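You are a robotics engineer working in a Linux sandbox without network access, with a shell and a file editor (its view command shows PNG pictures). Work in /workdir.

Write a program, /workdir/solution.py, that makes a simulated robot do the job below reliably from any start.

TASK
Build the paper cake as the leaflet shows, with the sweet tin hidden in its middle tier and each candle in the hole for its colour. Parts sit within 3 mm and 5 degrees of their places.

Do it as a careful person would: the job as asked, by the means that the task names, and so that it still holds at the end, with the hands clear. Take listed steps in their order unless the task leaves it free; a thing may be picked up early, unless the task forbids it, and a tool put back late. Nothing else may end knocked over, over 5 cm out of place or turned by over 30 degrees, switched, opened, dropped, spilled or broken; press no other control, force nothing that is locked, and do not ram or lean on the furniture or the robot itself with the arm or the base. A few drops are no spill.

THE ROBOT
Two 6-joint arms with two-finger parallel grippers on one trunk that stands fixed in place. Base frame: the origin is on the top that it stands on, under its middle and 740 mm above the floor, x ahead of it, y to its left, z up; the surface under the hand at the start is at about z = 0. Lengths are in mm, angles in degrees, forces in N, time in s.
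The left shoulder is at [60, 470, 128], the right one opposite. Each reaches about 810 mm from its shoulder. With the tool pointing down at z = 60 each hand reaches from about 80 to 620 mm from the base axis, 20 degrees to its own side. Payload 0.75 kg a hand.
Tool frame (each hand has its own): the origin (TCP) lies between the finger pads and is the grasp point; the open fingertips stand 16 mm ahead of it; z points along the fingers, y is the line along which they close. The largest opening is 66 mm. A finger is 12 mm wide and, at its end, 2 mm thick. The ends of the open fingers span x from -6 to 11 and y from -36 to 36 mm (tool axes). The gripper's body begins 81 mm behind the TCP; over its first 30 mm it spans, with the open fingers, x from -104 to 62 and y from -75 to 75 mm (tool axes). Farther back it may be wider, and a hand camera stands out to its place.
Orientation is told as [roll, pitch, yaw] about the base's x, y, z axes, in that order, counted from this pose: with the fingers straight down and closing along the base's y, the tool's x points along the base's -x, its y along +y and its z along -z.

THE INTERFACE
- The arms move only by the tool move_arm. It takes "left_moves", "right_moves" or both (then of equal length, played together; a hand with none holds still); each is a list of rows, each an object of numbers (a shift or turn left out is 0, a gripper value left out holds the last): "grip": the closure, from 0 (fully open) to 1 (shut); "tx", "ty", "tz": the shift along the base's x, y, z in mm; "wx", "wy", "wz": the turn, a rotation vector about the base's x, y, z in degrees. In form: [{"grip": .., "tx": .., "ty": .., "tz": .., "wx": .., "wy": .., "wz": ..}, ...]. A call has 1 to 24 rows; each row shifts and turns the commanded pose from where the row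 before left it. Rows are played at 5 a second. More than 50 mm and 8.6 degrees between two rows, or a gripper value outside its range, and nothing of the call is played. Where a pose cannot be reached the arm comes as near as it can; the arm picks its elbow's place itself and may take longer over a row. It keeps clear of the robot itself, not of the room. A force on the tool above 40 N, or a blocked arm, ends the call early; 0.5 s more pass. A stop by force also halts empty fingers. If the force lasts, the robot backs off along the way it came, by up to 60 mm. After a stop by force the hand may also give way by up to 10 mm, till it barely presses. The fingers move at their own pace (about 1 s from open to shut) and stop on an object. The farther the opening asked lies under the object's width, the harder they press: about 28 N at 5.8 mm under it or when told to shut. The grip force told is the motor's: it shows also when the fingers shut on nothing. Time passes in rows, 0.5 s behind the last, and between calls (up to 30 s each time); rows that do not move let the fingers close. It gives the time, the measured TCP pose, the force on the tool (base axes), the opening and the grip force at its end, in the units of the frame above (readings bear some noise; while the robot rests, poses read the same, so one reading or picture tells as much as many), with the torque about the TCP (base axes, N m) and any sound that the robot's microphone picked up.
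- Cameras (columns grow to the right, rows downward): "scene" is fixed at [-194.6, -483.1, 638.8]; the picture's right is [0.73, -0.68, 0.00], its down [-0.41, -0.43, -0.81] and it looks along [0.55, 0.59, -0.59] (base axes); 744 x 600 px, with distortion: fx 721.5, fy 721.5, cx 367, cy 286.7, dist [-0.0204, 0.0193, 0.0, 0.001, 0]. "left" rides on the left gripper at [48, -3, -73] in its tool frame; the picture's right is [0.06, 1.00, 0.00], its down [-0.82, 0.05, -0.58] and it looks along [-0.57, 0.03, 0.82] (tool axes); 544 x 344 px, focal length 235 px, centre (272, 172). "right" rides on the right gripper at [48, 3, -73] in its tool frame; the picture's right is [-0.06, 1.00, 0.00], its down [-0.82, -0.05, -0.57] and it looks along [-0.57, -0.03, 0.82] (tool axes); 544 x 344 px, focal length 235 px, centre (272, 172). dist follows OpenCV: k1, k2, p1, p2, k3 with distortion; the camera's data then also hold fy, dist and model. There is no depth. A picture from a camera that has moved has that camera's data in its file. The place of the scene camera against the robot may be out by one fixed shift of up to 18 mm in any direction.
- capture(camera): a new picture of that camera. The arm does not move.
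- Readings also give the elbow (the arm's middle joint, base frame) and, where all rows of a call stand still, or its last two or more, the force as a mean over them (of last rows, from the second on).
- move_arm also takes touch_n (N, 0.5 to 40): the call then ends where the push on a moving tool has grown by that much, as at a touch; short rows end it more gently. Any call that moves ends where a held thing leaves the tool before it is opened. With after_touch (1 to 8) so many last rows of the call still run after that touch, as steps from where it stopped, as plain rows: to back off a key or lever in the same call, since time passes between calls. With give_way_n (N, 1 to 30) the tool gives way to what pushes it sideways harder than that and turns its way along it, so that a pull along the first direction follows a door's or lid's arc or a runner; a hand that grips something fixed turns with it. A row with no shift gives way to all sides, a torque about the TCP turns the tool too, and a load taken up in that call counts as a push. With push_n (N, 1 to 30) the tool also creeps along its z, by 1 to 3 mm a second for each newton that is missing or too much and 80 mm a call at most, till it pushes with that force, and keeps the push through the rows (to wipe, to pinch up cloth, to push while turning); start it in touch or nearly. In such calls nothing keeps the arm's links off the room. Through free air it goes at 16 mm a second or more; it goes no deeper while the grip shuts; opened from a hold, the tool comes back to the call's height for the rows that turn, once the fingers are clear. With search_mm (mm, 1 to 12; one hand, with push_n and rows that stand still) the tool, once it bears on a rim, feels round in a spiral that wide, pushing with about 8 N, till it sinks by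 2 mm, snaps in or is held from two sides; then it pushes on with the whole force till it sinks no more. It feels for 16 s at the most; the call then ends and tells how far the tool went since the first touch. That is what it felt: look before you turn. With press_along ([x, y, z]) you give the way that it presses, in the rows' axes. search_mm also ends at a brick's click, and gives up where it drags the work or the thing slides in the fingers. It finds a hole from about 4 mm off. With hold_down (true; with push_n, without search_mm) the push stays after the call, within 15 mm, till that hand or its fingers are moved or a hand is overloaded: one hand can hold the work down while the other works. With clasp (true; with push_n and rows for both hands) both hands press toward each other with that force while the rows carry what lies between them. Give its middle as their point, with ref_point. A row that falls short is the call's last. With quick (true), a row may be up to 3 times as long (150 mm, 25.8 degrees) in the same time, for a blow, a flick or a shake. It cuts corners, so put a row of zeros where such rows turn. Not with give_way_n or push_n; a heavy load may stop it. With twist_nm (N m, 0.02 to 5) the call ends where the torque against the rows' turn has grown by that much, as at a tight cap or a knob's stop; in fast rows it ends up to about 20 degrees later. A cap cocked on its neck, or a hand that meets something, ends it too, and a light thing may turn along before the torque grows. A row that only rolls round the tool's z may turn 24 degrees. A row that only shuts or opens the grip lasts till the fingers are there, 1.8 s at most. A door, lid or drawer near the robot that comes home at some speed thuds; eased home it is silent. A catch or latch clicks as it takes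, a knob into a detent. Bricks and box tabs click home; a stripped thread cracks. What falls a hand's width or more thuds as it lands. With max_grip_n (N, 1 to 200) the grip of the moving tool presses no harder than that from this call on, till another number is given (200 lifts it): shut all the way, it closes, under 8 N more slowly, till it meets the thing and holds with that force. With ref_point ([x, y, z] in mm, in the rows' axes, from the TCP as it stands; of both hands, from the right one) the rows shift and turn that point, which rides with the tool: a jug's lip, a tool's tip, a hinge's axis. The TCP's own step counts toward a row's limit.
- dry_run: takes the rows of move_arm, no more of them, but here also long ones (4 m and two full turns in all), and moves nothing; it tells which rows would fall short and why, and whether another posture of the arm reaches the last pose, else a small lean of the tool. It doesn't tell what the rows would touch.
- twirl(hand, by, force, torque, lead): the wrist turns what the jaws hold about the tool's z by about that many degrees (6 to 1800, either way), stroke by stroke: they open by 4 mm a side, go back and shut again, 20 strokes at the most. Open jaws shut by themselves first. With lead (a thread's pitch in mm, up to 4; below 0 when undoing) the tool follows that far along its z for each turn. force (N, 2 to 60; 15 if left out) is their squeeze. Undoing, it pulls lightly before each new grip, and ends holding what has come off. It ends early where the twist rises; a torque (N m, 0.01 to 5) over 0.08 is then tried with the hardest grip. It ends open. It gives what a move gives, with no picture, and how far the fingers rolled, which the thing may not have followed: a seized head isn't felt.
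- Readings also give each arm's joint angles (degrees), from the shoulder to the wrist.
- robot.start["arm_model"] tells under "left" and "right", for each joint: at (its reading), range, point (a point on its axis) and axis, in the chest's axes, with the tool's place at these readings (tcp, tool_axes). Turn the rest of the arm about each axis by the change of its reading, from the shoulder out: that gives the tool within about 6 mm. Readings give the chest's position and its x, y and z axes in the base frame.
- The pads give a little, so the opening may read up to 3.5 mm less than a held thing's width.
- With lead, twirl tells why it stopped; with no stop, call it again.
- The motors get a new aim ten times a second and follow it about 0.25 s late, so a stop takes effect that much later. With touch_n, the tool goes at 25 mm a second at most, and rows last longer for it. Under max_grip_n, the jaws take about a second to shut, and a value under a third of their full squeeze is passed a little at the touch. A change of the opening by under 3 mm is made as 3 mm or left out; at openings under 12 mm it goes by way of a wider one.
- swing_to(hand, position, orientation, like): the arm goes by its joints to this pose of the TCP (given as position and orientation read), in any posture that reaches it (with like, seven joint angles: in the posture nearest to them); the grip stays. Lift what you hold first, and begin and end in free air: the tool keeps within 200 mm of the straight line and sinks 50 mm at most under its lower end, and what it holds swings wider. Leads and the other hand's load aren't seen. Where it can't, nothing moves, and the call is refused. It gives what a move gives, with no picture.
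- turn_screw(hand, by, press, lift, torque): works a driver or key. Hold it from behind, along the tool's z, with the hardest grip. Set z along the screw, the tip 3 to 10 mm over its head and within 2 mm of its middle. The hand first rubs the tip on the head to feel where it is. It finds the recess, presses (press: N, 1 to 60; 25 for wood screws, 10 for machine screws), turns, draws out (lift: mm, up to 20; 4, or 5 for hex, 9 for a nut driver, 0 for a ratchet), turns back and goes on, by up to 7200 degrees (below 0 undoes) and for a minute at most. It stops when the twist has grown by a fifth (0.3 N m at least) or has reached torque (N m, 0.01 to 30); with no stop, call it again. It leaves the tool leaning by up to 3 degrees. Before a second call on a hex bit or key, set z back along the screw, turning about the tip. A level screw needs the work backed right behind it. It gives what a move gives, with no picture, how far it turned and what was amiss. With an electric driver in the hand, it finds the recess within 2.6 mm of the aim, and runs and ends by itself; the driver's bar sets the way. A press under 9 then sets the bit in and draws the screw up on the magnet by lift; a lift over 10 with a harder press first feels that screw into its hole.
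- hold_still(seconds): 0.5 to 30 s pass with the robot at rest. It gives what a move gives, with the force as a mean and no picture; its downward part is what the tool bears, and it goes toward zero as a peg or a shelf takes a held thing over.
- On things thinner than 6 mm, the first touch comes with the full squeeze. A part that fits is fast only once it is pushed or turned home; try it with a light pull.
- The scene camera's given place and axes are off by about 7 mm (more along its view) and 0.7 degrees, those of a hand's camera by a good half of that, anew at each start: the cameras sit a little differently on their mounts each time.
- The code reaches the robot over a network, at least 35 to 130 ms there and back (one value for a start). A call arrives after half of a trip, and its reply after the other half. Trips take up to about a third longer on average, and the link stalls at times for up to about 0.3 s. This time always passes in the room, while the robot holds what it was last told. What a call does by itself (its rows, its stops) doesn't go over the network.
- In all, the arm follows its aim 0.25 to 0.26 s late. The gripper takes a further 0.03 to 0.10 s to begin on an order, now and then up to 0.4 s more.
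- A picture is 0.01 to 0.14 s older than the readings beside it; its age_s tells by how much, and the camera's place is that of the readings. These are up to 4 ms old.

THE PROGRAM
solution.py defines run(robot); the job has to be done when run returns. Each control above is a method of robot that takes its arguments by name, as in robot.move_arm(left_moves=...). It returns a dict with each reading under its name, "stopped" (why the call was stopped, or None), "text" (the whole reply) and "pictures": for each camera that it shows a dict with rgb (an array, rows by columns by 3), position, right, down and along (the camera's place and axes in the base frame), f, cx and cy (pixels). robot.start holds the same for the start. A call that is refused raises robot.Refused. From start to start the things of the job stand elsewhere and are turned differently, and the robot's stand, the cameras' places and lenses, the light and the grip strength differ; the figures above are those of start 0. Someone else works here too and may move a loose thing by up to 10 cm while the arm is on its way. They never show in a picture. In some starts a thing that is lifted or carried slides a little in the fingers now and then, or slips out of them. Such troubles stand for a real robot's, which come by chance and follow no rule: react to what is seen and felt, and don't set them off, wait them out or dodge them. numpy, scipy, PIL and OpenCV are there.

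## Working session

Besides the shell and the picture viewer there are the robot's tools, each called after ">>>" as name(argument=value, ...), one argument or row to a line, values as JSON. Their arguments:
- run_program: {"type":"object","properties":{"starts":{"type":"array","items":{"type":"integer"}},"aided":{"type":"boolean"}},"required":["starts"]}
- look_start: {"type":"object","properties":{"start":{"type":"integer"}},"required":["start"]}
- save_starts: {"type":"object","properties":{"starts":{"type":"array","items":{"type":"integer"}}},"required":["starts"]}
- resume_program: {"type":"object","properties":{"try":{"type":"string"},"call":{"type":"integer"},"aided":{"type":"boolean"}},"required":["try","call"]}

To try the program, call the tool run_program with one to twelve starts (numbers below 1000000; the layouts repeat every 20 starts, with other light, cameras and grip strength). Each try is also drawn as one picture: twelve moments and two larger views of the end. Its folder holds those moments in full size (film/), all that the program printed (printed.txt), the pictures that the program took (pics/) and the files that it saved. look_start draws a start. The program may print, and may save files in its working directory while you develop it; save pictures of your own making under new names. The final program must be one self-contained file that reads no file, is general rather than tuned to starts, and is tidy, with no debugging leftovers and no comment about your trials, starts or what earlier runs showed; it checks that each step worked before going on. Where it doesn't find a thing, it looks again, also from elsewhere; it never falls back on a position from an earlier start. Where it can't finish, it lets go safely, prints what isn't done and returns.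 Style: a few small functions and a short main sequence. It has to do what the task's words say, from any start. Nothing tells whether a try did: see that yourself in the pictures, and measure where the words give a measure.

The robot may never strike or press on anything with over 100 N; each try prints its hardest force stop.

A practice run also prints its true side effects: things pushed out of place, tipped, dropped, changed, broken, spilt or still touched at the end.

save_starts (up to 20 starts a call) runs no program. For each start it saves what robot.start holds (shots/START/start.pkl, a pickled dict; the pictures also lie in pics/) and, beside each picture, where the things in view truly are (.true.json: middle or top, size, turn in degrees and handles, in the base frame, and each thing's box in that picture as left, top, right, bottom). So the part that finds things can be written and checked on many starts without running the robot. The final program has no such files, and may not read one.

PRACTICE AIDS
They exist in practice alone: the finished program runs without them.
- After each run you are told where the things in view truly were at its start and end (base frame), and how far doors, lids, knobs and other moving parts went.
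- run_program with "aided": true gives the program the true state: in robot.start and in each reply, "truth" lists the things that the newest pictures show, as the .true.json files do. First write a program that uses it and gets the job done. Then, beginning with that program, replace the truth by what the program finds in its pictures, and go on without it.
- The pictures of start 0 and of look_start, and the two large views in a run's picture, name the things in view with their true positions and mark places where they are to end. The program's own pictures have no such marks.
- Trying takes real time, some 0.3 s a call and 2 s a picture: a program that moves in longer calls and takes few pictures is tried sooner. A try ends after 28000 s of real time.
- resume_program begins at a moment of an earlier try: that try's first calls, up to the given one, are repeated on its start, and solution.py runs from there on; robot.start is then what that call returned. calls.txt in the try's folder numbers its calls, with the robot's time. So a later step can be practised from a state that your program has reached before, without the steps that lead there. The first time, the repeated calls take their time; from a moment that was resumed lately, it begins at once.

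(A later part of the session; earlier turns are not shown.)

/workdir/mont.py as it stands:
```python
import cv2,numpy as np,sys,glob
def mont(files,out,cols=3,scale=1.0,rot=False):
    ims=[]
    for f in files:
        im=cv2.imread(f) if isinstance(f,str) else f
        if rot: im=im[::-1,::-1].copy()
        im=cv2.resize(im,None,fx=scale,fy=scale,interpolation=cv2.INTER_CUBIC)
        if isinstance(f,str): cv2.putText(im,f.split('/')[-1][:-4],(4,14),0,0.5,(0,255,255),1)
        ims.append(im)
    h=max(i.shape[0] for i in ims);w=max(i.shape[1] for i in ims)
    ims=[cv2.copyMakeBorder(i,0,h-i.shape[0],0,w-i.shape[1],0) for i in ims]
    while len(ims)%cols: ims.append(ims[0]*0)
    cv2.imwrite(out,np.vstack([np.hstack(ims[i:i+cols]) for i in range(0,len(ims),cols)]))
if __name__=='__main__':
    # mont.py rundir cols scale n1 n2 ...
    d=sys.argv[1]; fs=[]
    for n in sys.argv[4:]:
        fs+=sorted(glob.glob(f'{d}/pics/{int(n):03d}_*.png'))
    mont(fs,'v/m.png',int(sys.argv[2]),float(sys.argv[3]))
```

View /workdir/v/m.png

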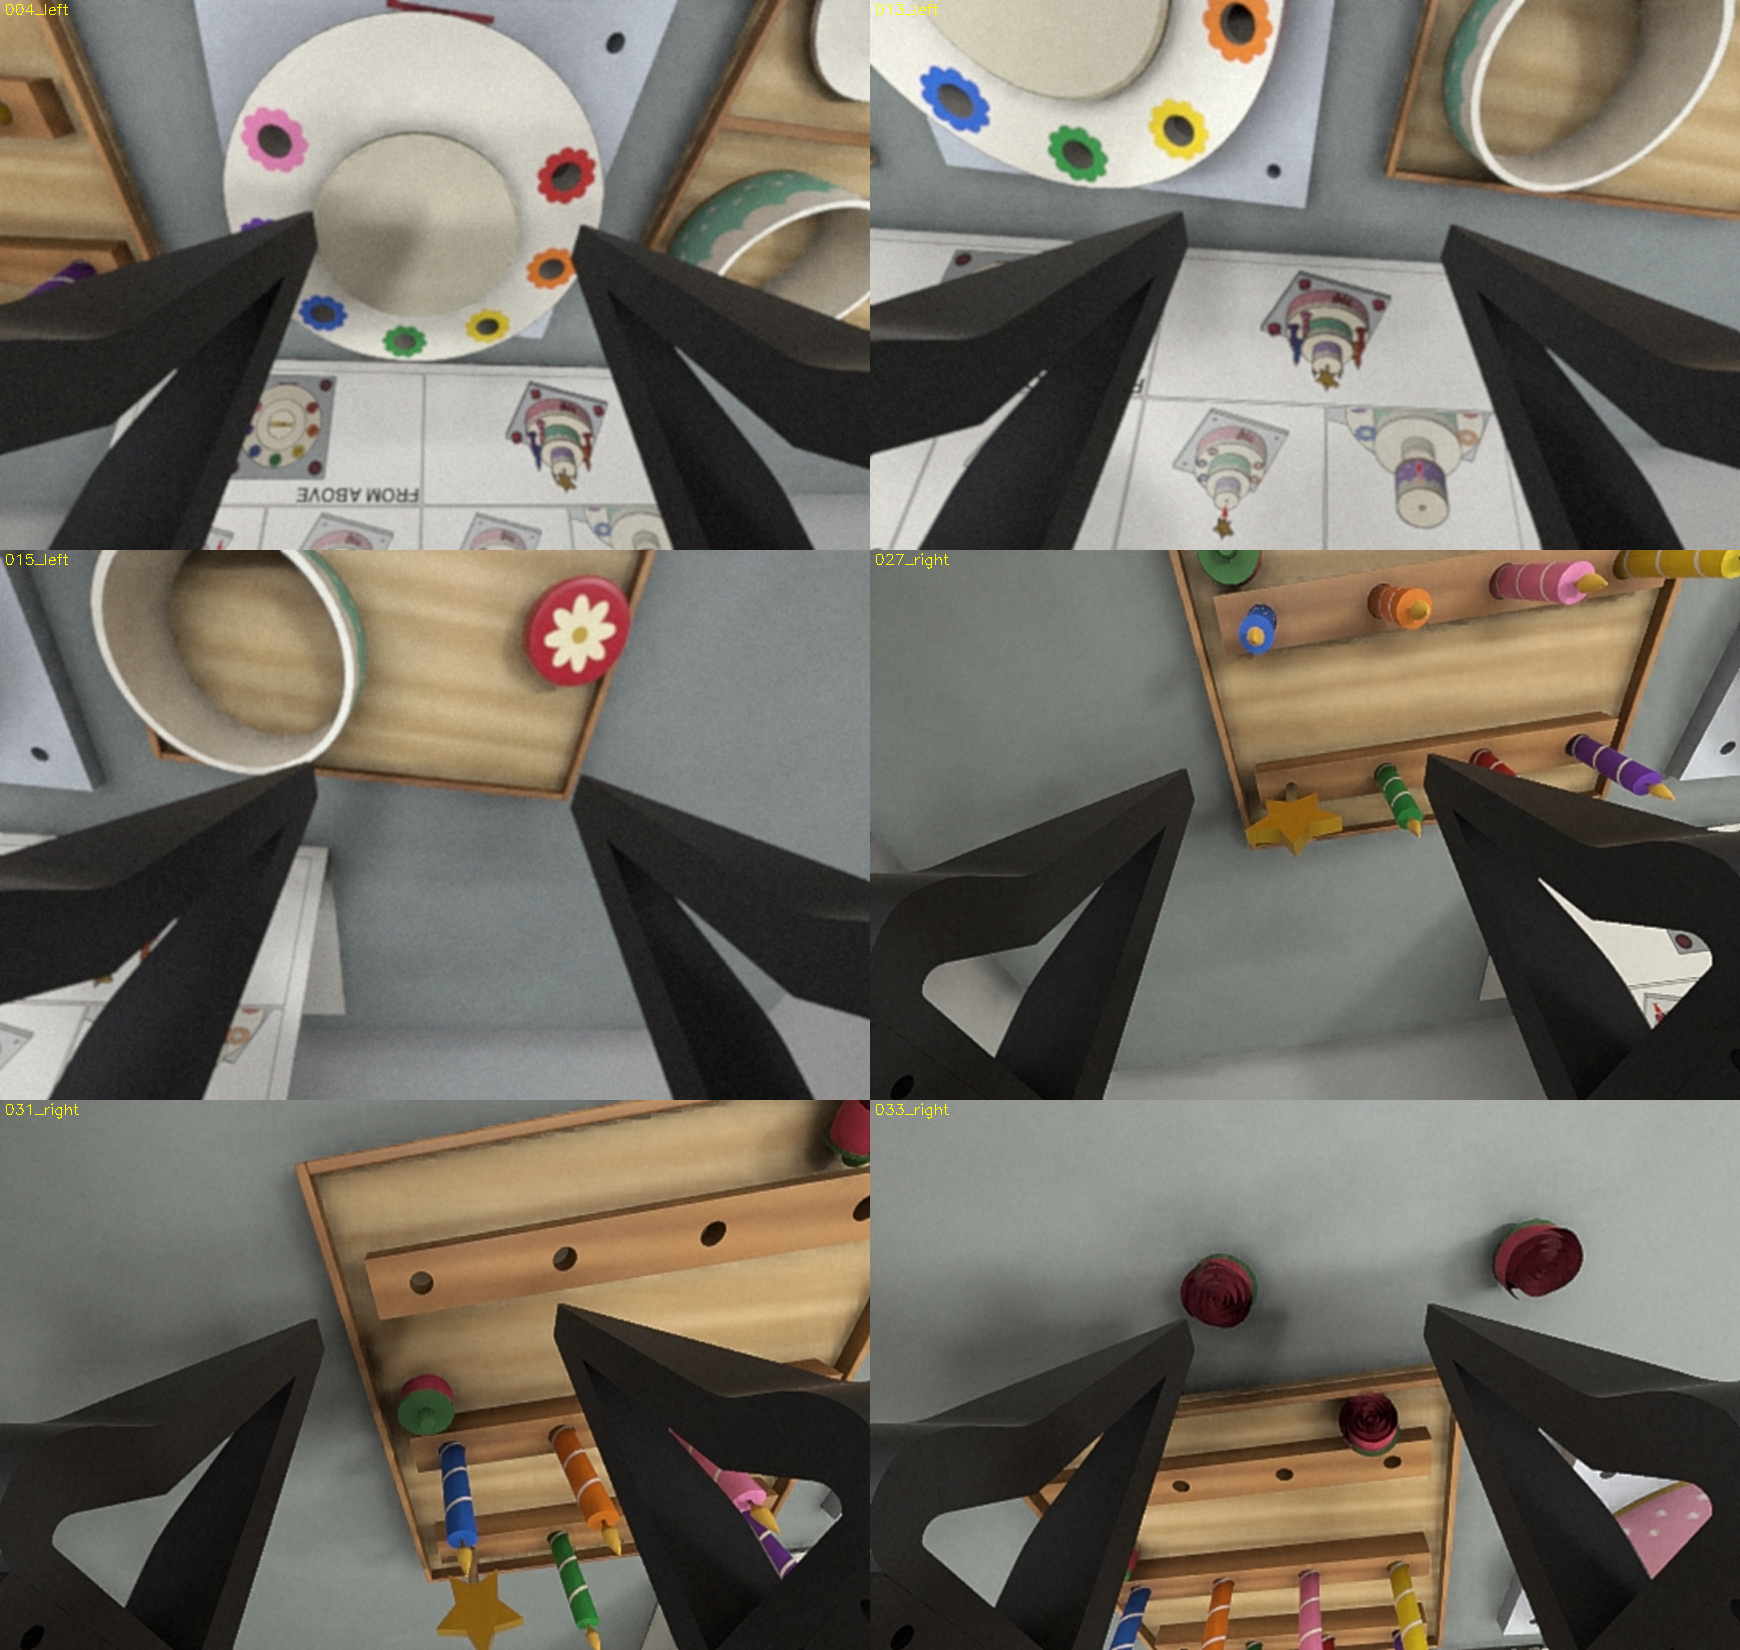

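```bash
cd /workdir
cat > kin.py <<'E'
import numpy as np
from scipy.spatial.transform import Rotation as Rot
DOWN=np.diag([-1.,1,-1])
SIDE={'left':1,'right':-1}
def rx(a): c,s=np.cos(a),np.sin(a); return np.array([[1,0,0],[0,c,-s],[0,s,c]])
def ry(a): c,s=np.cos(a),np.sin(a); return np.array([[c,0,s],[0,1,0],[-s,0,c]])
def rz(a): c,s=np.cos(a),np.sin(a); return np.array([[c,-s,0],[s,c,0],[0,0,1]])
def T(R=np.eye(3),p=(0,0,0)):
    M=np.eye(4);M[:3,:3]=R;M[:3,3]=p;return M
def read_pose(o,h): return T(Rot.from_euler('xyz',o[h+'_orientation'],degrees=True).as_matrix()@DOWN,o[h+'_position'])
XT=np.array([[0,0,1.],[0,1,0],[-1,0,0]])  # tool axes in flange frame (flange x along fingers)
def fk(h,q,frames=False):
    # q: heading(ccw), shoulder, elbow, forearm roll, wrist pitch, wrist roll
    S=np.array([60,470*SIDE[h],128.])
    R0=rz(q[0]);R1=R0@ry(q[1]);E=S+R1@[60,0,300]
    R2=R1@ry(q[2]-np.pi/2);W=E+R2[:,0]*300
    R3=R2@rx(q[3]);R4=R3@ry(q[4]);R5=R4@rx(q[5])
    M=T(R5@XT,W+R5[:,0]*200)
    if frames: return M,[S,S,E,W,W,W],[R0[:,2],R1[:,1],R2[:,1],R3[:,0],R4[:,1],R5[:,0]]
    return M
L1=np.hypot(60,300);A1=np.arctan2(60,300)
LO=np.radians([-175,-104,2,-175,-105,-175]);HI=np.radians([175,70,178,175,126,175])
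def ik(h,M,near=None):
    S=np.array([60,470*SIDE[h],128.]);W=M[:3,3]-200*M[:3,2]-S
    r=np.hypot(W[0],W[1]);d=np.linalg.norm(W)
    c=(d*d-L1*L1-300**2)/(2*L1*300)
    if abs(c)>1: return None
    b=np.arccos(c);q0=np.arctan2(W[1],W[0])
    q1=np.arctan2(r,W[2])-np.arctan2(300*np.sin(b),L1+300*np.cos(b))-A1;q2=b+A1
    N=(rz(q0)@ry(q1+q2-np.pi/2)).T@M[:3,:3]@XT.T
    sols=[]
    for s in(1,-1):
        q4=s*np.arccos(np.clip(N[0,0],-1,1))
        sols.append(np.array([q0,q1,q2,np.arctan2(s*N[1,0],-s*N[2,0]),q4,np.arctan2(s*N[0,1],s*N[0,2])]))
    if near is None: return min(sols,key=lambda q:abs(q[3]))
    return min(sols,key=lambda q:np.abs(q-near).sum())
def tool(az,lean,roll=0):
    a,l,r=np.radians([az,lean,roll]); return rz(a)@ry(-l)@rz(r)@DOWN
if __name__=='__main__':
    import pickle
    for i in(0,1,5):
        s=pickle.load(open(f'shots/{i}/start.pkl','rb'))
        for h in SIDE:
            q=ik(h,read_pose(s,h));print(np.degrees(q).round(2),s[h+'_joint angles'],np.abs(fk(h,q)-read_pose(s,h)).max().round(4),s['arm_model'][h]['point'][1],s['chest position'])
            p=s['pictures'][h];C=T(np.array([p['right'],p['down'],p['along']]).T,p['position'])
            X=np.linalg.inv(read_pose(s,h))@C;print('   cam',X[:3,3].round(2),X[:3,:3].T.round(3).tolist(),p['f'],p['rgb'].shape)
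    for i in range(20):
        s=pickle.load(open(f'shots/{i}/start.pkl','rb'))
        print(i,[(k,round(p['f']),p['cx'],p['cy'],p.get('dist'),p['rgb'].shape[:2]) for k,p in s['pictures'].items()][1:],s['left_position'],s['right_position'],s['arm_model']['left']['point'][1],s['chest position'],s['chest axes'][0])
E
python3 kin.py
```

```text
[-6.3130e+01  3.4810e+01  3.8120e+01 -8.0000e-02  1.0846e+02 -6.2740e+01] [63.1, 35.0, 0.0, 37.9, 0.1, 108.6, 62.7] 0.0 [60.0, 470.0, 0.0] [0.1, 0.0, 127.9]
   cam [ 48.28  -2.29 -73.78] [[0.062, 0.998, 0.001], [-0.817, 0.051, -0.574], [-0.573, 0.035, 0.819]] 235.1 (344, 544, 3)
[ 31.55   0.17  80.44  -0.13 100.52  31.42] [31.5, 0.3, 0.0, 80.4, 0.0, 100.5, 31.3] 0.0 [60.0, -470.0, 0.0] [0.1, 0.0, 127.9]
   cam [ 47.34   2.99 -72.81] [[-0.058, 0.998, 0.001], [-0.818, -0.047, -0.573], [-0.572, -0.034, 0.819]] 235.1 (344, 544, 3)
[-5.5670e+01  3.9950e+01  2.7800e+01  4.0000e-02  1.1284e+02 -5.5360e+01] [55.7, 40.2, 0.0, 27.4, 0.0, 113.0, 55.3] 0.0 [60.0, 470.0, 0.0] [-0.2, -0.1, 128.0]
   cam [ 48.17  -2.01 -73.57] [[0.06, 0.998, 0.002], [-0.817, 0.05, -0.574], [-0.573, 0.033, 0.819]] 235.1 (344, 544, 3)
[49.32  1.03 80.28  0.14 99.6  49.14] [49.3, 1.1, 0.0, 80.3, 0.2, 99.6, 49.1] 0.0 [60.0, -470.0, 0.0] [-0.2, -0.1, 128.0]
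   cam [ 47.58   3.1  -72.86] [[-0.059, 0.998, 0.003], [-0.817, -0.046, -0.575], [-0.573, -0.036, 0.818]] 235.1 (344, 544, 3)
[-0.36 -3.82 99.4   0.19 85.52 -0.37] [0.4, -3.7, 0.0, 99.3, -0.2, 85.5, 0.3] 0.0 [60.0, 470.0, 0.0] [0.0, 0.0, 128.1]
   cam [ 46.82  -2.74 -73.32] [[0.06, 0.998, 0.001], [-0.817, 0.05, -0.574], [-0.573, 0.034, 0.819]] 235.1 (344, 544, 3)
[ 48.91  -4.44  76.97  -0.   108.53  48.71] [48.9, -4.4, 0.0, 76.9, 0.1, 108.5, 48.7] 0.0 [60.0, -470.0, 0.0] [0.0, 0.0, 128.1]
   cam [ 47.48   2.35 -72.87] [[-0.059, 0.998, 0.001], [-0.818, -0.048, -0.574], [-0.573, -0.034, 0.819]] 235.1 (344, 544, 3)
0 [('right', 235, 272.0, 172.0, None, (344, 544)), ('left', 235, 272.0, 172.0, None, (344, 544))] [286.9, 21.7, 228.2] [361.0, -285.7, 276.8] [60.0, 470.0, 0.0] [0.1, 0.0, 127.9] [1.0, 0.0, 0.0]
1 [('right', 235, 272.0, 172.0, None, (344, 544)), ('left', 235, 272.0, 172.0, None, (344, 544))] [350.1, 45.4, 233.1] [293.5, -197.6, 272.2] [60.0, 470.0, 0.0] [-0.2, -0.1, 128.0] [1.0, 0.0004, 0.0]
2 [('right', 235, 272.0, 172.0, None, (344, 544)), ('left', 235, 272.0, 172.0, None, (344, 544))] [341.7, 87.3, 228.9] [384.8, -283.9, 253.3] [60.0, 470.0, 0.0] [-0.1, -0.0, 128.1] [1.0, 0.0004, 0.0]
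3 [('right', 235, 272.0, 172.0, None, (344, 544)), ('left', 235, 272.0, 172.0, None, (344, 544))] [349.6, 45.3, 228.6] [363.7, -286.6, 230.9] [60.0, 470.0, 0.0] [-0.2, 0.1, 128.1] [1.0, 0.0, 0.0]
4 [('right', 235, 272.0, 172.0, None, (344, 544)), ('left', 235, 272.0, 172.0, None, (344, 544))] [347.7, 56.0, 229.7] [331.8, -254.5, 273.4] [60.0, 470.0, 0.0] [-0.1, -0.1, 127.9] [1.0, 0.0, 0.0]
5 [('right', 235, 272.0, 172.0, None, (344, 544)), ('left', 235, 272.0, 172.0, None, (344, 544))] [394.6, 468.6, 202.2] [269.7, -229.5, 321.8] [60.0, 470.0, 0.0] [0.0, 0.0, 128.1] [1.0, 0.0004, 0.0]
6 [('right', 235, 272.0, 172.0, None, (344, 544)), ('left', 235, 272.0, 172.0, None, (344, 544))] [280.5, 69.3, 281.2] [334.5, -250.6, 253.9] [60.0, 470.0, 0.0] [0.2, 0.1, 128.1] [1.0, 0.0, 0.0]
7 [('right', 235, 272.0, 172.0, None, (344, 544)), ('left', 235, 272.0, 172.0, None, (344, 544))] [349.8, 45.7, 229.2] [407.3, -333.4, 232.2] [60.0, 470.0, 0.0] [-0.1, -0.1, 128.0] [1.0, 0.0004, 0.0]
8 [('right', 235, 272.0, 172.0, None, (344, 544)), ('left', 235, 272.0, 172.0, None, (344, 544))] [345.7, 66.9, 229.5] [289.7, -202.9, 281.1] [60.0, 470.0, 0.0] [-0.0, 0.0, 127.9] [1.0, 0.0, 0.0]
9 [('right', 235, 272.0, 172.0, None, (344, 544)), ('left', 235, 272.0, 172.0, None, (344, 544))] [395.8, 469.0, 279.4] [318.6, -315.7, 285.9] [60.0, 470.0, 0.0] [0.0, -0.0, 128.0] [1.0, 0.0004, 0.0]
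10 [('right', 235, 272.0, 172.0, None, (344, 544)), ('left', 235, 272.0, 172.0, None, (344, 544))] [339.8, 94.9, 229.1] [305.1, -178.1, 283.3] [60.0, 470.0, 0.0] [0.1, 0.1, 128.0] [1.0, 0.0, 0.0]
11 [('right', 235, 272.0, 172.0, None, (344, 544)), ('left', 235, 272.0, 172.0, None, (344, 544))] [284.7, 49.9, 268.4] [411.8, -316.1, 230.9] [60.0, 470.0, 0.0] [-0.1, 0.0, 128.1] [1.0, 0.0, 0.0]
12 [('right', 235, 272.0, 172.0, None, (344, 544)), ('left', 235, 272.0, 172.0, None, (344, 544))] [343.1, 82.7, 230.3] [290.3, -202.2, 279.0] [60.0, 470.0, 0.0] [0.0, -0.1, 128.0] [1.0, 0.0, 0.0]
13 [('right', 235, 272.0, 172.0, None, (344, 544)), ('left', 235, 272.0, 172.0, None, (344, 544))] [348.1, 57.2, 228.7] [292.0, -200.6, 265.0] [60.0, 470.0, 0.0] [0.1, 0.0, 128.0] [1.0, 0.0, 0.0]
14 [('right', 235, 272.0, 172.0, None, (344, 544)), ('left', 235, 272.0, 172.0, None, (344, 544))] [334.5, 112.1, 230.5] [406.5, -295.4, 232.0] [60.0, 470.0, 0.0] [0.0, -0.1, 128.0] [1.0, 0.0, 0.0]
15 [('right', 235, 272.0, 172.0, None, (344, 544)), ('left', 235, 272.0, 172.0, None, (344, 544))] [284.6, 51.3, 277.5] [298.7, -189.9, 263.4] [60.0, 470.0, 0.0] [0.0, -0.0, 128.2] [1.0, 0.0004, 0.0]
16 [('right', 235, 272.0, 172.0, None, (344, 544)), ('left', 235, 272.0, 172.0, None, (344, 544))] [288.1, 7.1, 228.1] [311.0, -279.7, 305.1] [60.0, 470.0, 0.0] [-0.1, -0.0, 127.9] [1.0, 0.0004, 0.0]
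17 [('right', 235, 272.0, 172.0, None, (344, 544)), ('left', 235, 272.0, 172.0, None, (344, 544))] [288.0, 8.7, 229.1] [397.2, -327.0, 230.9] [60.0, 470.0, 0.0] [-0.1, -0.0, 128.1] [1.0, 0.0004, 0.0]
18 [('right', 235, 272.0, 172.0, None, (344, 544)), ('left', 235, 272.0, 172.0, None, (344, 544))] [348.4, 56.6, 229.7] [296.1, -193.9, 271.0] [60.0, 470.0, 0.0] [0.0, -0.0, 127.9] [1.0, 0.0004, 0.0]
19 [('right', 235, 272.0, 172.0, None, (344, 544)), ('left', 235, 272.0, 172.0, None, (344, 544))] [396.2, 470.0, 276.4] [326.5, -309.2, 281.5] [60.0, 470.0, 0.0] [0.1, 0.0, 128.0] [1.0, 0.0004, 0.0]
```

```bash
cd /workdir; cat > dev.py <<'E'
import pickle, numpy as np
from kin import *
class Rig:
    def __init__(s,robot):
        s.r=robot; s.log=[]; s.o=robot.start
        s.cmd={h:ik(h,read_pose(robot.start,h)) for h in SIDE}
    def q(s,h): return ik(h,read_pose(s.o,h),s.cmd[h])
    def rows(s,h,qs,grip=None):
        out=[];A=fk(h,s.cmd[h])
        for q in qs:
            B=fk(h,q);w=Rot.from_matrix(B[:3,:3]@A[:3,:3].T).as_rotvec(degrees=True)
            r=dict(zip(('tx','ty','tz','wx','wy','wz'),map(float,np.r_[B[:3,3]-A[:3,3],w])))
            if grip is not None: r['grip']=grip
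            out.append(r);A=B
        return out
    def play(s,h,qs,grip=None,**kw):
        for i in range(0,len(qs),24):
            part=qs[i:i+24]
            s.o=s.r.move_arm(**{h+'_moves':s.rows(h,part,grip)},**kw)
            s.cmd[h]=part[-1]
            s.log.append(dict(kind='move',h=h,cmd=part[-1].copy(),o={k:v for k,v in s.o.items() if k!='pictures'}))
            if s.o['stopped']:
                print('STOP',s.o['stopped']); s.cmd[h]=s.q(h); break
        return s.o
    def goq(s,h,q,rest=2,step=30,**kw):
        q0=s.cmd[h];n=1
        while True:
            qs=[q0+(q-q0)*t for t in np.linspace(0,1,n+1)[1:]]
            R=s.rows(h,qs)
            if all(np.hypot(np.hypot(r['tx'],r['ty']),r['tz'])<step and np.linalg.norm([r['wx'],r['wy'],r['wz']])<8 for r in R):break
            n+=1
        return s.play(h,qs+[q]*rest,**kw)
    def line(s,h,M,rest=2,step=30,**kw):
        A=fk(h,s.cmd[h]);w=Rot.from_matrix(M[:3,:3]@A[:3,:3].T).as_rotvec()
        n=int(max(np.linalg.norm(M[:3,3]-A[:3,3])/step,np.degrees(np.linalg.norm(w))/8))+1
        qs=[];q=s.cmd[h]
        for t in np.linspace(0,1,n+1)[1:]:
            q=ik(h,T(Rot.from_rotvec(w*t).as_matrix()@A[:3,:3],A[:3,3]+(M[:3,3]-A[:3,3])*t),q)
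            assert q is not None,'unreachable'
            qs.append(q)
        return s.play(h,qs+[q]*rest,**kw)
    def grip(s,h,g,**kw):
        s.o=s.r.move_arm(**{h+'_moves':[{'grip':g}]},**kw); return s.o
    def cap(s,c,tag=''):
        o=s.r.capture(camera=c)
        s.log.append(dict(kind='pic',h=c,tag=tag,pic=o['pictures'][c],truth=o.get('truth'),o={k:v for k,v in s.o.items() if k!='pictures'},cmd={k:v.copy() for k,v in s.cmd.items()}))
        return o['pictures'][c]
    def save(s): pickle.dump(s.log,open('log.pkl','wb'))
def truth(o,name): return [t for t in o['truth'] if t['name']==name]
E
cat > solution.py <<'E'
import sys; sys.path.insert(0,'/workdir')
from dev import *
BOX=np.array([[x,y,z,1] for x in(-104,62) for y in(-75,75) for z in(-81,-125)]+[[0,y,16,1] for y in(-36,36)]).T
def run(robot):
    g=Rig(robot); c=np.array(truth(robot.start,'paper cake base')[0]['centre']); c[2]=60
    rng=np.random.default_rng(1)
    def ok(h,q):
        if q is None or (q<LO+.1).any() or (q>HI-.1).any() or q[2]<np.radians(22) or q[4]<.3: return False
        P=fk(h,q)@BOX
        return P[2].min()>105 and (P[0]<480+0.6*P[2]).all() and P[0].min()>90
    g.goq('right',ik('right',T(tool(30,0),[330,-400,250])))
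    for h in('left','right'):
        n=0
        while n<22:
            R=tool(-SIDE[h]*rng.uniform(10,100),rng.uniform(-10,50),rng.choice([0,0,180,90,-90])+rng.uniform(-30,30))
            along=R@[-.57,0,.82]
            if along[2]>-.5: continue
            camp=c+rng.normal(0,15,3)-(along+R@np.array([.82,0,.57])*rng.uniform(.1,.35))*rng.uniform(180,290)
            q=ik(h,T(R,camp-R@[48,0,-73]))
            if not ok(h,q) or not all(ok(h,g.cmd[h]+(q-g.cmd[h])*t) for t in np.linspace(.1,1,10)): continue
            g.goq(h,q); g.cap(h); n+=1
            if n%2==0:
                q2=q+np.radians(rng.uniform(-2.5,2.5,6))
                if ok(h,q2): g.goq(h,q2); g.cap(h)
        g.goq(h,ik(h,T(tool(-SIDE[h]*30,0),[330,400*SIDE[h],250])))
    g.cap('scene')
    g.save()
E
```

```text
(no output)
```

>>> run_program(
  starts=[0,4,8],
  aided=true,
)

```text
start 0: the program ran to its end; ended at 214 s after 145 calls; force stops 0; side effects: none; picture: runs/004_start0/film.png
truly, at the start (base frame, mm): paper cake base middle [400.0, 44.0, 34.0], turned -95.0 degrees; middle tier drum middle [430.0, 247.0, 29.0], turned -95.0 degrees; sweet tin middle [418.0, 389.0, 17.0], turned 56.0 degrees; tier lid middle [296.0, 258.0, 20.0], turned -95.0 degrees; top tier middle [307.0, 374.0, 27.0], turned -95.0 degrees; star topper middle [445.0, -308.0, 45.0], turned -91.0 degrees; red paper candle middle [447.0, -200.0, 46.0], turned -91.0 degrees; orange paper candle middle [361.0, -252.0, 46.0], turned -91.0 degrees; yellow paper candle middle [363.0, -144.0, 46.0], turned -91.0 degrees; green paper candle middle [446.0, -254.0, 46.0], turned -91.0 degrees; blue paper candle middle [360.0, -306.0, 46.0], turned -91.0 degrees; purple paper candle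 middle [448.0, -146.0, 46.0], turned -91.0 degrees; pink paper candle middle [362.0, -198.0, 46.0], turned -91.0 degrees; paper rose middle [189.0, -86.0, 12.0], turned -24.0 degrees; paper rose middle [251.0, -151.0, 21.0], turned -65.0 degrees; paper rose middle [332.0, -314.0, 20.0], turned -19.0 degrees
truly, at the end (base frame, mm): paper cake base middle [400.0, 44.0, 34.0], turned -95.0 degrees; middle tier drum middle [430.0, 247.0, 29.0], turned -95.0 degrees; sweet tin middle [418.0, 389.0, 17.0], turned 56.0 degrees; tier lid middle [296.0, 258.0, 20.0], turned -95.0 degrees; top tier middle [307.0, 374.0, 27.0], turned -95.0 degrees; star topper middle [445.0, -308.0, 45.0], turned -91.0 degrees; red paper candle middle [447.0, -200.0, 46.0], turned -91.0 degrees; orange paper candle middle [361.0, -252.0, 46.0], turned -91.0 degrees; yellow paper candle middle [363.0, -144.0, 46.0], turned -91.0 degrees; green paper candle middle [446.0, -254.0, 46.0], turned -91.0 degrees; blue paper candle middle [360.0, -306.0, 46.0], turned -91.0 degrees; purple paper candle middle [448.0, -146.0, 46.0], turned -91.0 degrees; pink paper candle middle [362.0, -198.0, 46.0], turned -91.0 degrees; paper rose middle [189.0, -86.0, 12.0], turned -24.0 degrees; paper rose middle [251.0, -151.0, 21.0], turned -65.0 degrees; paper rose middle [332.0, -314.0, 20.0], turned -19.0 degrees

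start 4: the program ran to its end; ended at 214 s after 142 calls; force stops 0; side effects: none; picture: runs/004_start4/film.png
truly, at the start (base frame, mm): paper cake base middle [304.0, 50.0, 34.0], turned 175.0 degrees; middle tier drum middle [433.0, 252.0, 29.0], turned -87.0 degrees; sweet tin middle [411.0, 374.0, 17.0], turned -141.0 degrees; tier lid middle [299.0, 245.0, 20.0], turned -87.0 degrees; top tier middle [330.0, 364.0, 27.0], turned 133.0 degrees; star topper middle [450.0, -296.0, 45.0], turned -90.0 degrees; red paper candle middle [450.0, -188.0, 46.0], turned -90.0 degrees; orange paper candle middle [365.0, -242.0, 46.0], turned -90.0 degrees; yellow paper candle middle [365.0, -134.0, 46.0], turned -90.0 degrees; green paper candle middle [450.0, -242.0, 46.0], turned -90.0 degrees; blue paper candle middle [365.0, -296.0, 46.0], turned -90.0 degrees; purple paper candle middle [450.0, -134.0, 46.0], turned -90.0 degrees; pink paper candle middle [365.0, -188.0, 46.0], turned -90.0 degrees; paper rose middle [298.0, -351.0, 13.0], turned -176.0 degrees; paper rose middle [191.0, -193.0, 12.0], turned -178.0 degrees; paper rose middle [193.0, -132.0, 12.0], turned -101.0 degrees
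truly, at the end (base frame, mm): paper cake base middle [304.0, 50.0, 34.0], turned 175.0 degrees; middle tier drum middle [433.0, 252.0, 29.0], turned -87.0 degrees; sweet tin middle [411.0, 374.0, 17.0], turned -141.0 degrees; tier lid middle [299.0, 245.0, 20.0], turned -87.0 degrees; top tier middle [330.0, 364.0, 27.0], turned 133.0 degrees; star topper middle [450.0, -296.0, 45.0], turned -90.0 degrees; red paper candle middle [450.0, -188.0, 46.0], turned -90.0 degrees; orange paper candle middle [365.0, -242.0, 46.0], turned -90.0 degrees; yellow paper candle middle [365.0, -134.0, 46.0], turned -90.0 degrees; green paper candle middle [450.0, -242.0, 46.0], turned -90.0 degrees; blue paper candle middle [365.0, -296.0, 46.0], turned -90.0 degrees; purple paper candle middle [450.0, -134.0, 46.0], turned -90.0 degrees; pink paper candle middle [365.0, -188.0, 46.0], turned -90.0 degrees; paper rose middle [298.0, -351.0, 13.0], turned -176.0 degrees; paper rose middle [191.0, -193.0, 12.0], turned -178.0 degrees; paper rose middle [193.0, -132.0, 12.0], turned -101.0 degrees

start 8: the program ran to its end; ended at 261 s after 151 calls; force stops 0; side effects: none; picture: runs/004_start8/film.png
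truly, at the start (base frame, mm): paper cake base middle [344.0, 50.0, 34.0], turned -4.0 degrees; middle tier drum middle [420.0, 245.0, 29.0], turned -97.0 degrees; sweet tin middle [451.0, 336.0, 17.0], turned 171.0 degrees; tier lid middle [287.0, 263.0, 20.0], turned -97.0 degrees; top tier middle [303.0, 378.0, 27.0], turned -97.0 degrees; star topper middle [450.0, -296.0, 45.0], turned -90.0 degrees; red paper candle middle [450.0, -188.0, 46.0], turned -90.0 degrees; orange paper candle middle [365.0, -242.0, 46.0], turned -90.0 degrees; yellow paper candle middle [365.0, -134.0, 46.0], turned -90.0 degrees; green paper candle middle [450.0, -242.0, 46.0], turned -90.0 degrees; blue paper candle middle [365.0, -296.0, 46.0], turned -90.0 degrees; purple paper candle middle [450.0, -134.0, 46.0], turned -90.0 degrees; pink paper candle middle [365.0, -188.0, 46.0], turned -90.0 degrees; paper rose middle [187.0, -157.0, 12.0], turned 164.0 degrees; paper rose middle [291.0, -344.0, 12.0], turned 23.0 degrees; paper rose middle [251.0, -180.0, 19.0], turned 25.0 degrees
truly, at the end (base frame, mm): paper cake base middle [344.0, 50.0, 34.0], turned -4.0 degrees; middle tier drum middle [420.0, 245.0, 29.0], turned -97.0 degrees; sweet tin middle [451.0, 336.0, 17.0], turned 171.0 degrees; tier lid middle [287.0, 263.0, 20.0], turned -97.0 degrees; top tier middle [303.0, 378.0, 27.0], turned -97.0 degrees; star topper middle [450.0, -296.0, 45.0], turned -90.0 degrees; red paper candle middle [450.0, -188.0, 46.0], turned -90.0 degrees; orange paper candle middle [365.0, -242.0, 46.0], turned -90.0 degrees; yellow paper candle middle [365.0, -134.0, 46.0], turned -90.0 degrees; green paper candle middle [450.0, -242.0, 46.0], turned -90.0 degrees; blue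 paper candle middle [365.0, -296.0, 46.0], turned -90.0 degrees; purple paper candle middle [450.0, -134.0, 46.0], turned -90.0 degrees; pink paper candle middle [365.0, -188.0, 46.0], turned -90.0 degrees; paper rose middle [187.0, -157.0, 12.0], turned 164.0 degrees; paper rose middle [291.0, -344.0, 12.0], turned 23.0 degrees; paper rose middle [251.0, -180.0, 19.0], turned 25.0 degrees
```

```bash
cd /workdir; ls -la --time-style=full-iso runs/004_start*/log.pkl runs/004_start*/solution.py; cat > an1.py <<'E'
from dev import *
np.set_printoptions(precision=2,suppress=True,linewidth=150)
for s in (0,4,8):
    L=pickle.load(open(f'runs/004_start{s}/log.pkl','rb'))
    for h in SIDE:
        prev=None;E=[];D=[]
        for e in L:
            if e['kind']=='move' and e['h']==h:
                q=ik(h,read_pose(e['o'],h),e['cmd'])
                if prev is not None: E.append(np.degrees(q-e['cmd']));D.append(np.degrees(e['cmd']-prev))
                prev=e['cmd']
        E=np.array(E);D=np.array(D)
        print(s,h)
        for j in range(6):
            a=E[D[:,j]>2,j];b=E[D[:,j]<-2,j]
            print('  j',j,'up %.2f±%.2f down %.2f±%.2f'%(a.mean(),a.std(),b.mean(),b.std()))
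E
python3 an1.py; python3 - <<'E'
import sys;sys.path.insert(0,'/workdir')
from mont import *
fs=sorted(glob.glob('/workdir/runs/004_start0/pics/*_left.png'))[1::4][:6]+sorted(glob.glob('/workdir/runs/004_start0/pics/*_right.png'))[1::4][:6]
mont(fs,'/workdir/v/m.png',3,1)
E
```

```text
-rw-r--r-- 1 agent agent 38948841 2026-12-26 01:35:18.603040812 +0000 runs/004_start0/log.pkl
-rw-r--r-- 1 agent agent     1378 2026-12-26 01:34:04.928022062 +0000 runs/004_start0/solution.py
-rw-r--r-- 1 agent agent 38375456 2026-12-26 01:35:17.251040748 +0000 runs/004_start4/log.pkl
-rw-r--r-- 1 agent agent     1378 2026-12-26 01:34:04.553343413 +0000 runs/004_start4/solution.py
-rw-r--r-- 1 agent agent 38413734 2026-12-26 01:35:29.615041339 +0000 runs/004_start8/log.pkl
-rw-r--r-- 1 agent agent     1378 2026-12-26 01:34:04.764386858 +0000 runs/004_start8/solution.pyTraceback (most recent call last):
  File "/workdir/an1.py", line 10, in <module>
    if prev is not None: E.append(np.degrees(q-e['cmd']));D.append(np.degrees(e['cmd']-prev))
                                             ~^~~~~~~~~
TypeError: unsupported operand type(s) for -: 'NoneType' and 'float'
```

View /workdir/v/m.png

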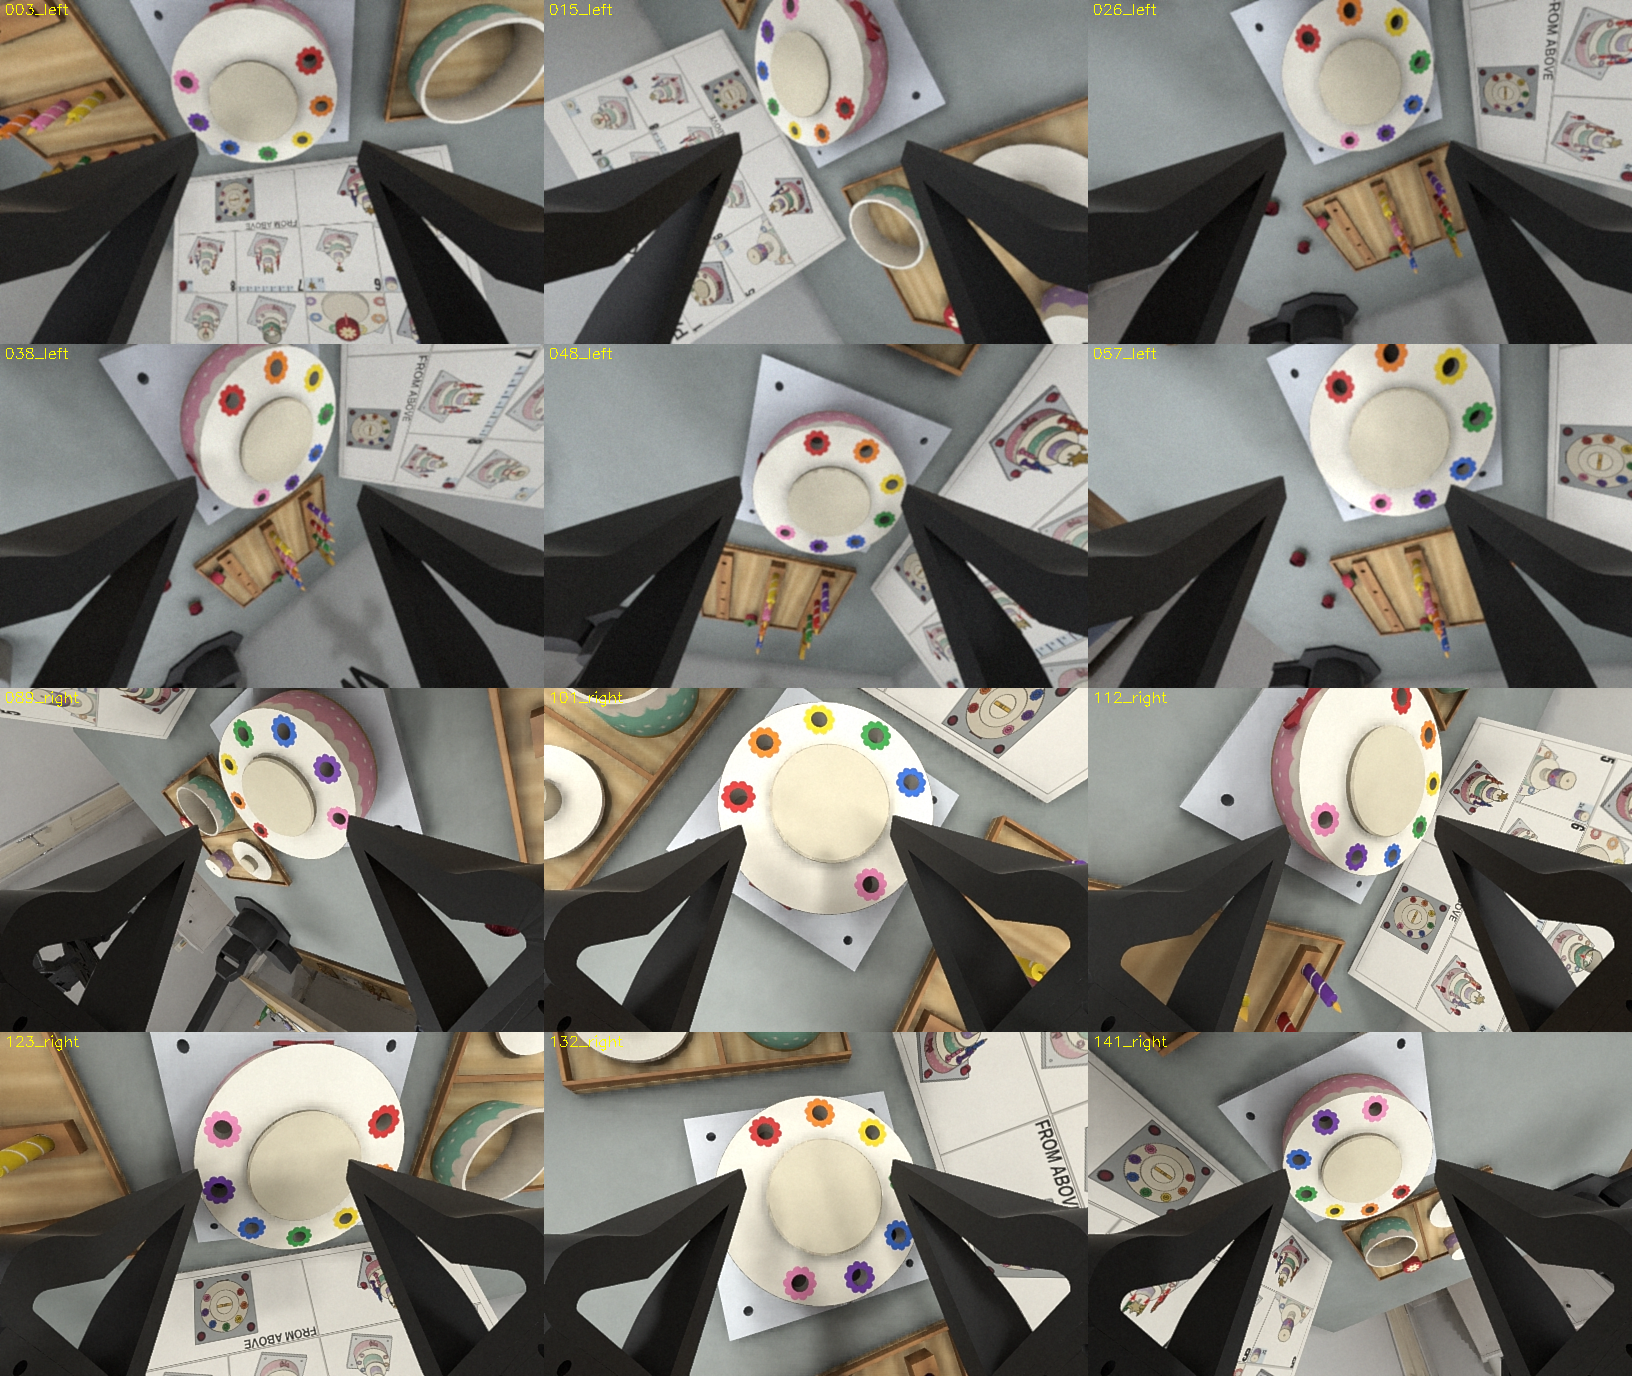

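```bash
cd /workdir; sed -i 's/    if abs(c)>1: return None/    if abs(c)>1 and not clip: return None\n    c=np.clip(c,-1,1)/; s/def ik(h,M,near=None):/def ik(h,M,near=None,clip=False):/' kin.py; sed -i "s/h),e\['cmd'\])/h),e['cmd'],True)/" an1.py; python3 an1.py; python3 - <<'E'
import sys;sys.path.insert(0,'/workdir')
from dev import *
np.set_printoptions(precision=2,suppress=True,linewidth=150)
L=pickle.load(open('/workdir/runs/004_start0/log.pkl','rb'))
for e in L:
    if e['kind']=='move' and e['h']=='right':
        h='right';q=ik(h,read_pose(e['o'],h),e['cmd'],True)
        print(np.degrees(e['cmd']).round(0),np.degrees(q-e['cmd']),e['o'][h+'_contact_force'], [l for l in e['o']['text'].split('\n') if not l.startswith(('left','right','chest','time'))])
E
```

```text
0 left
  j 0 up 0.63±1.32 down 0.52±0.81
  j 1 up 1.63±3.33 down 1.84±3.10
  j 2 up -0.96±2.35 down -4.41±6.74
  j 3 up -1.65±2.37 down -0.63±1.96
  j 4 up 1.80±3.99 down 2.24±1.13
  j 5 up 1.12±2.21 down 0.65±1.73
0 right
  j 0 up -0.18±0.29 down 0.06±0.32
  j 1 up 0.55±0.96 down 1.51±0.59
  j 2 up -0.95±0.70 down -0.30±1.73
  j 3 up 0.03±0.96 down -0.21±1.74
  j 4 up 0.70±1.40 down 2.00±1.01
  j 5 up 0.24±1.51 down -0.16±0.77
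4 left
  j 0 up -0.05±0.75 down 0.61±0.47
  j 1 up 0.09±0.38 down 0.64±0.35
  j 2 up -1.39±0.62 down -0.65±0.70
  j 3 up -1.63±0.88 down 1.25±1.78
  j 4 up 2.03±0.93 down 2.31±0.87
  j 5 up 0.24±1.67 down 0.29±1.65
4 right
  j 0 up -0.13±0.27 down 0.03±0.22
  j 1 up 0.05±0.72 down 1.46±0.51
  j 2 up -0.43±1.08 down 0.69±1.38
  j 3 up -0.10±0.92 down 0.11±0.67
  j 4 up 0.17±1.33 down 0.91±1.38
  j 5 up -0.12±0.56 down 0.15±0.61
8 left
  j 0 up -0.06±0.69 down 0.41±0.60
  j 1 up 0.66±0.84 down 0.77±0.49
  j 2 up -1.55±0.54 down -1.06±1.39
  j 3 up -0.72±1.66 down 0.99±1.98
  j 4 up 2.04±1.21 down 2.45±0.99
  j 5 up -0.03±1.62 down -0.23±1.76
8 right
  j 0 up -0.21±0.31 down 0.14±0.33
  j 1 up 0.26±1.18 down 1.36±0.48
  j 2 up -0.71±0.89 down 0.35±2.24
  j 3 up -0.42±0.82 down 1.42±1.60
  j 4 up 0.34±1.72 down 1.23±1.41
  j 5 up -0.12±0.66 down -0.59±1.60
[ 15. -15. 102.   0.  93. -15.] [-0.15  0.51 -0.78  0.65  0.55 -0.01] [6.3, 2.5, 3.7] []
[  44.   14.   90.   27.   42. -125.] [-0.33  0.64 -0.63 -0.54  2.65  0.84] [-7.3, -7.5, -1.1] []
[60. 20. 74. -3. 59. 90.] [ 0.11 -0.08  1.05 -1.19 -0.12  0.29] [-4.1, -9.5, -2.9] []
[ 63.  21.  71.  -9.  63. 135.] [ 0.17  0.69 -0.38 -1.33  1.68  0.55] [-2.7, -7.6, -2.0] []
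[ 62.  22.  71. -10.  62. 137.] [ 0.75  0.5  -0.2  -0.93  1.73  0.51] [-4.7, -8.2, -2.7] []
[ 60.  38.  40.  -6.  87. -56.] [-0.04  1.42 -1.84  1.09  2.21 -0.24] [-7.2, -9.9, -3.7] []
[ 60.  39.  39.  -6.  88. -64.] [-0.11  1.55 -2.05  1.43  2.4  -0.4 ] [-9.4, -15.9, -5.9] []
[  71.   28.   76.  -41.   50. -130.] [-0.2   2.42 -2.22  1.65  2.88 -1.29] [5.1, 12.7, -0.6] []
[  69.   29.   75.  -43.   52. -131.] [ 0.36  1.29 -1.41  1.49  2.43 -1.38] [0.6, 2.7, -0.5] []
[  42.   11.   82.   20.   59. -114.] [-0.02  2.15 -1.87  0.16  2.79 -0.27] [8.1, 8.6, 2.3] []
[ 58.  11. 102.  -0.  25.  88.] [ 0.07  0.83 -0.06 -2.38  0.54  1.78] [4.9, 6.6, 0.1] []
[ 59.  11. 103.  -1.  23.  97.] [ 0.15  0.84  0.1  -3.11  0.52  2.93] [6.8, 6.2, -0.4] []
[ 59.  10. 103.  -1.  23.  98.] [ 0.14  1.01  0.13 -3.05  0.32  3.06] [5.5, 8.7, -0.3] []
[ 60.  19.  66. -10.  70. -82.] [-0.61  0.84 -0.82  1.23  2.05 -0.48] [-6.1, -10.8, -5.2] []
[ 60.  19.  66. -10.  70. -82.] [-0.59  0.84 -0.83  1.17  2.06 -0.57] [-4.7, -8.4, -4.1] []
[ 75.  15.  76. -36.  71. -46.] [-0.42  1.59 -0.97  1.71  0.8  -1.77] [3.2, 11.4, 3.1] []
[ 75.  14.  74. -34.  73. -48.] [-0.42  1.83 -0.72  1.49  1.31 -1.39] [0.3, 0.4, -5.4] []
[55. 45. 36.  4. 92. 54.] [ 0.42 -0.94  2.87 -0.46 -1.6  -0.15] [-11.0, -15.9, -4.3] []
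[ 64.   8.  96. -17.  36. 122.] [ 0.06  1.41 -0.57 -1.19  1.16  0.85] [6.1, 9.2, 1.8] []
[ 64.   8.  98. -15.  37. 124.] [ 0.23  1.22 -0.35 -2.07  0.79  1.6 ] [4.7, 7.9, 1.0] []
[53. 42. 32. 10. 96. 46.] [ 0.34 -0.49  1.91 -0.33 -0.84  0.58] [-12.2, -14.3, -6.3] []
[ 59.  23.  82.   3.  30. 151.] [ 0.1   1.74 -1.07 -2.78  2.16  2.51] [6.1, 10.2, -0.3] []
[ 59.  25.  82.   0.  29. 152.] [ 0.01  0.39 -0.65 -2.21  2.2   2.25] [-0.8, -2.1, 0.5] []
[ 61.  37.  33.  -5.  86. 118.] [ 0.16  1.34 -1.6  -1.25  1.76  0.59] [-3.8, -8.9, -3.1] []
[ 49.  32.  48.   9.  92. -25.] [-0.08  1.5  -0.18  0.79  0.44 -0.03] [4.2, 5.1, -0.5] []
[ 48.  33.  49.  11.  90. -23.] [-0.24  0.81  0.14  0.88  0.03 -0.75] [7.0, 8.3, 4.5] []
[  58.   17.   80.   -6.   50. -166.] [-0.    2.04 -1.63 -0.77  2.94  0.48] [4.6, 4.9, 0.1] []
[ 63.  22.  81. -25.  49. -68.] [-0.57  0.44 -1.34  2.43  1.82 -2.69] [1.3, 2.6, 2.5] []
[ 65.  24.  79. -26.  50. -70.] [-0.46  0.33 -0.2   2.18  1.47 -1.92] [-4.1, -9.4, -2.2] []
[ 60.  30.  42.  -2. 100.  36.] [ 0.3  -0.65  1.89  0.14 -1.08 -0.67] [-8.0, -12.8, -7.2] []
[ 47.  35.  39.   9.  96. -52.] [-0.17  1.37 -1.54  0.93  1.98  0.24] [-11.3, -10.5, -6.2] []
[ 46.  36.  41.   8.  95. -53.] [-0.31  0.91 -1.53  1.11  1.45  0.28] [-2.1, -1.7, 0.2] []
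[ 51.  50.  23.   7.  95. -55.] [-0.6   2.73 -4.12  1.3   3.17  0.52] [-8.0, -8.9, -2.7] []
[ 69.   9.  85. -24.  66.  -7.] [-0.59  1.   -0.4   1.57  0.4  -1.89] [4.8, 9.6, 2.2] []
[ 70.  11.  85. -26.  64.  -8.] [-0.64 -0.29 -0.18  1.61  0.37 -1.1 ] [0.5, -2.7, 1.1] []
[  59.   22.   71.  -10.   55. -139.] [ 0.39  1.03 -1.37  0.11  3.29  0.21] [-7.1, -9.2, -2.6] []
[59. 20. 69. -3. 61. 44.] [-0.02  0.89  0.92 -0.19 -0.77 -0.43] [4.0, 6.7, -0.4] []
[ 59.  19.  68.   0.  64. 112.] [ 0.14  1.46  0.67 -1.53  0.54  0.72] [1.1, 0.4, -4.4] []
[ 58.  20.  69.   0.  64. 111.] [ 0.67  0.18 -0.09 -1.63  0.73  1.32] [-2.1, -2.7, -0.2] []
[ 15. -15. 102.   0.  93. -15.] [-0.63  0.4  -0.57  0.99  0.36 -0.67] [6.2, 2.8, 4.0] []
```

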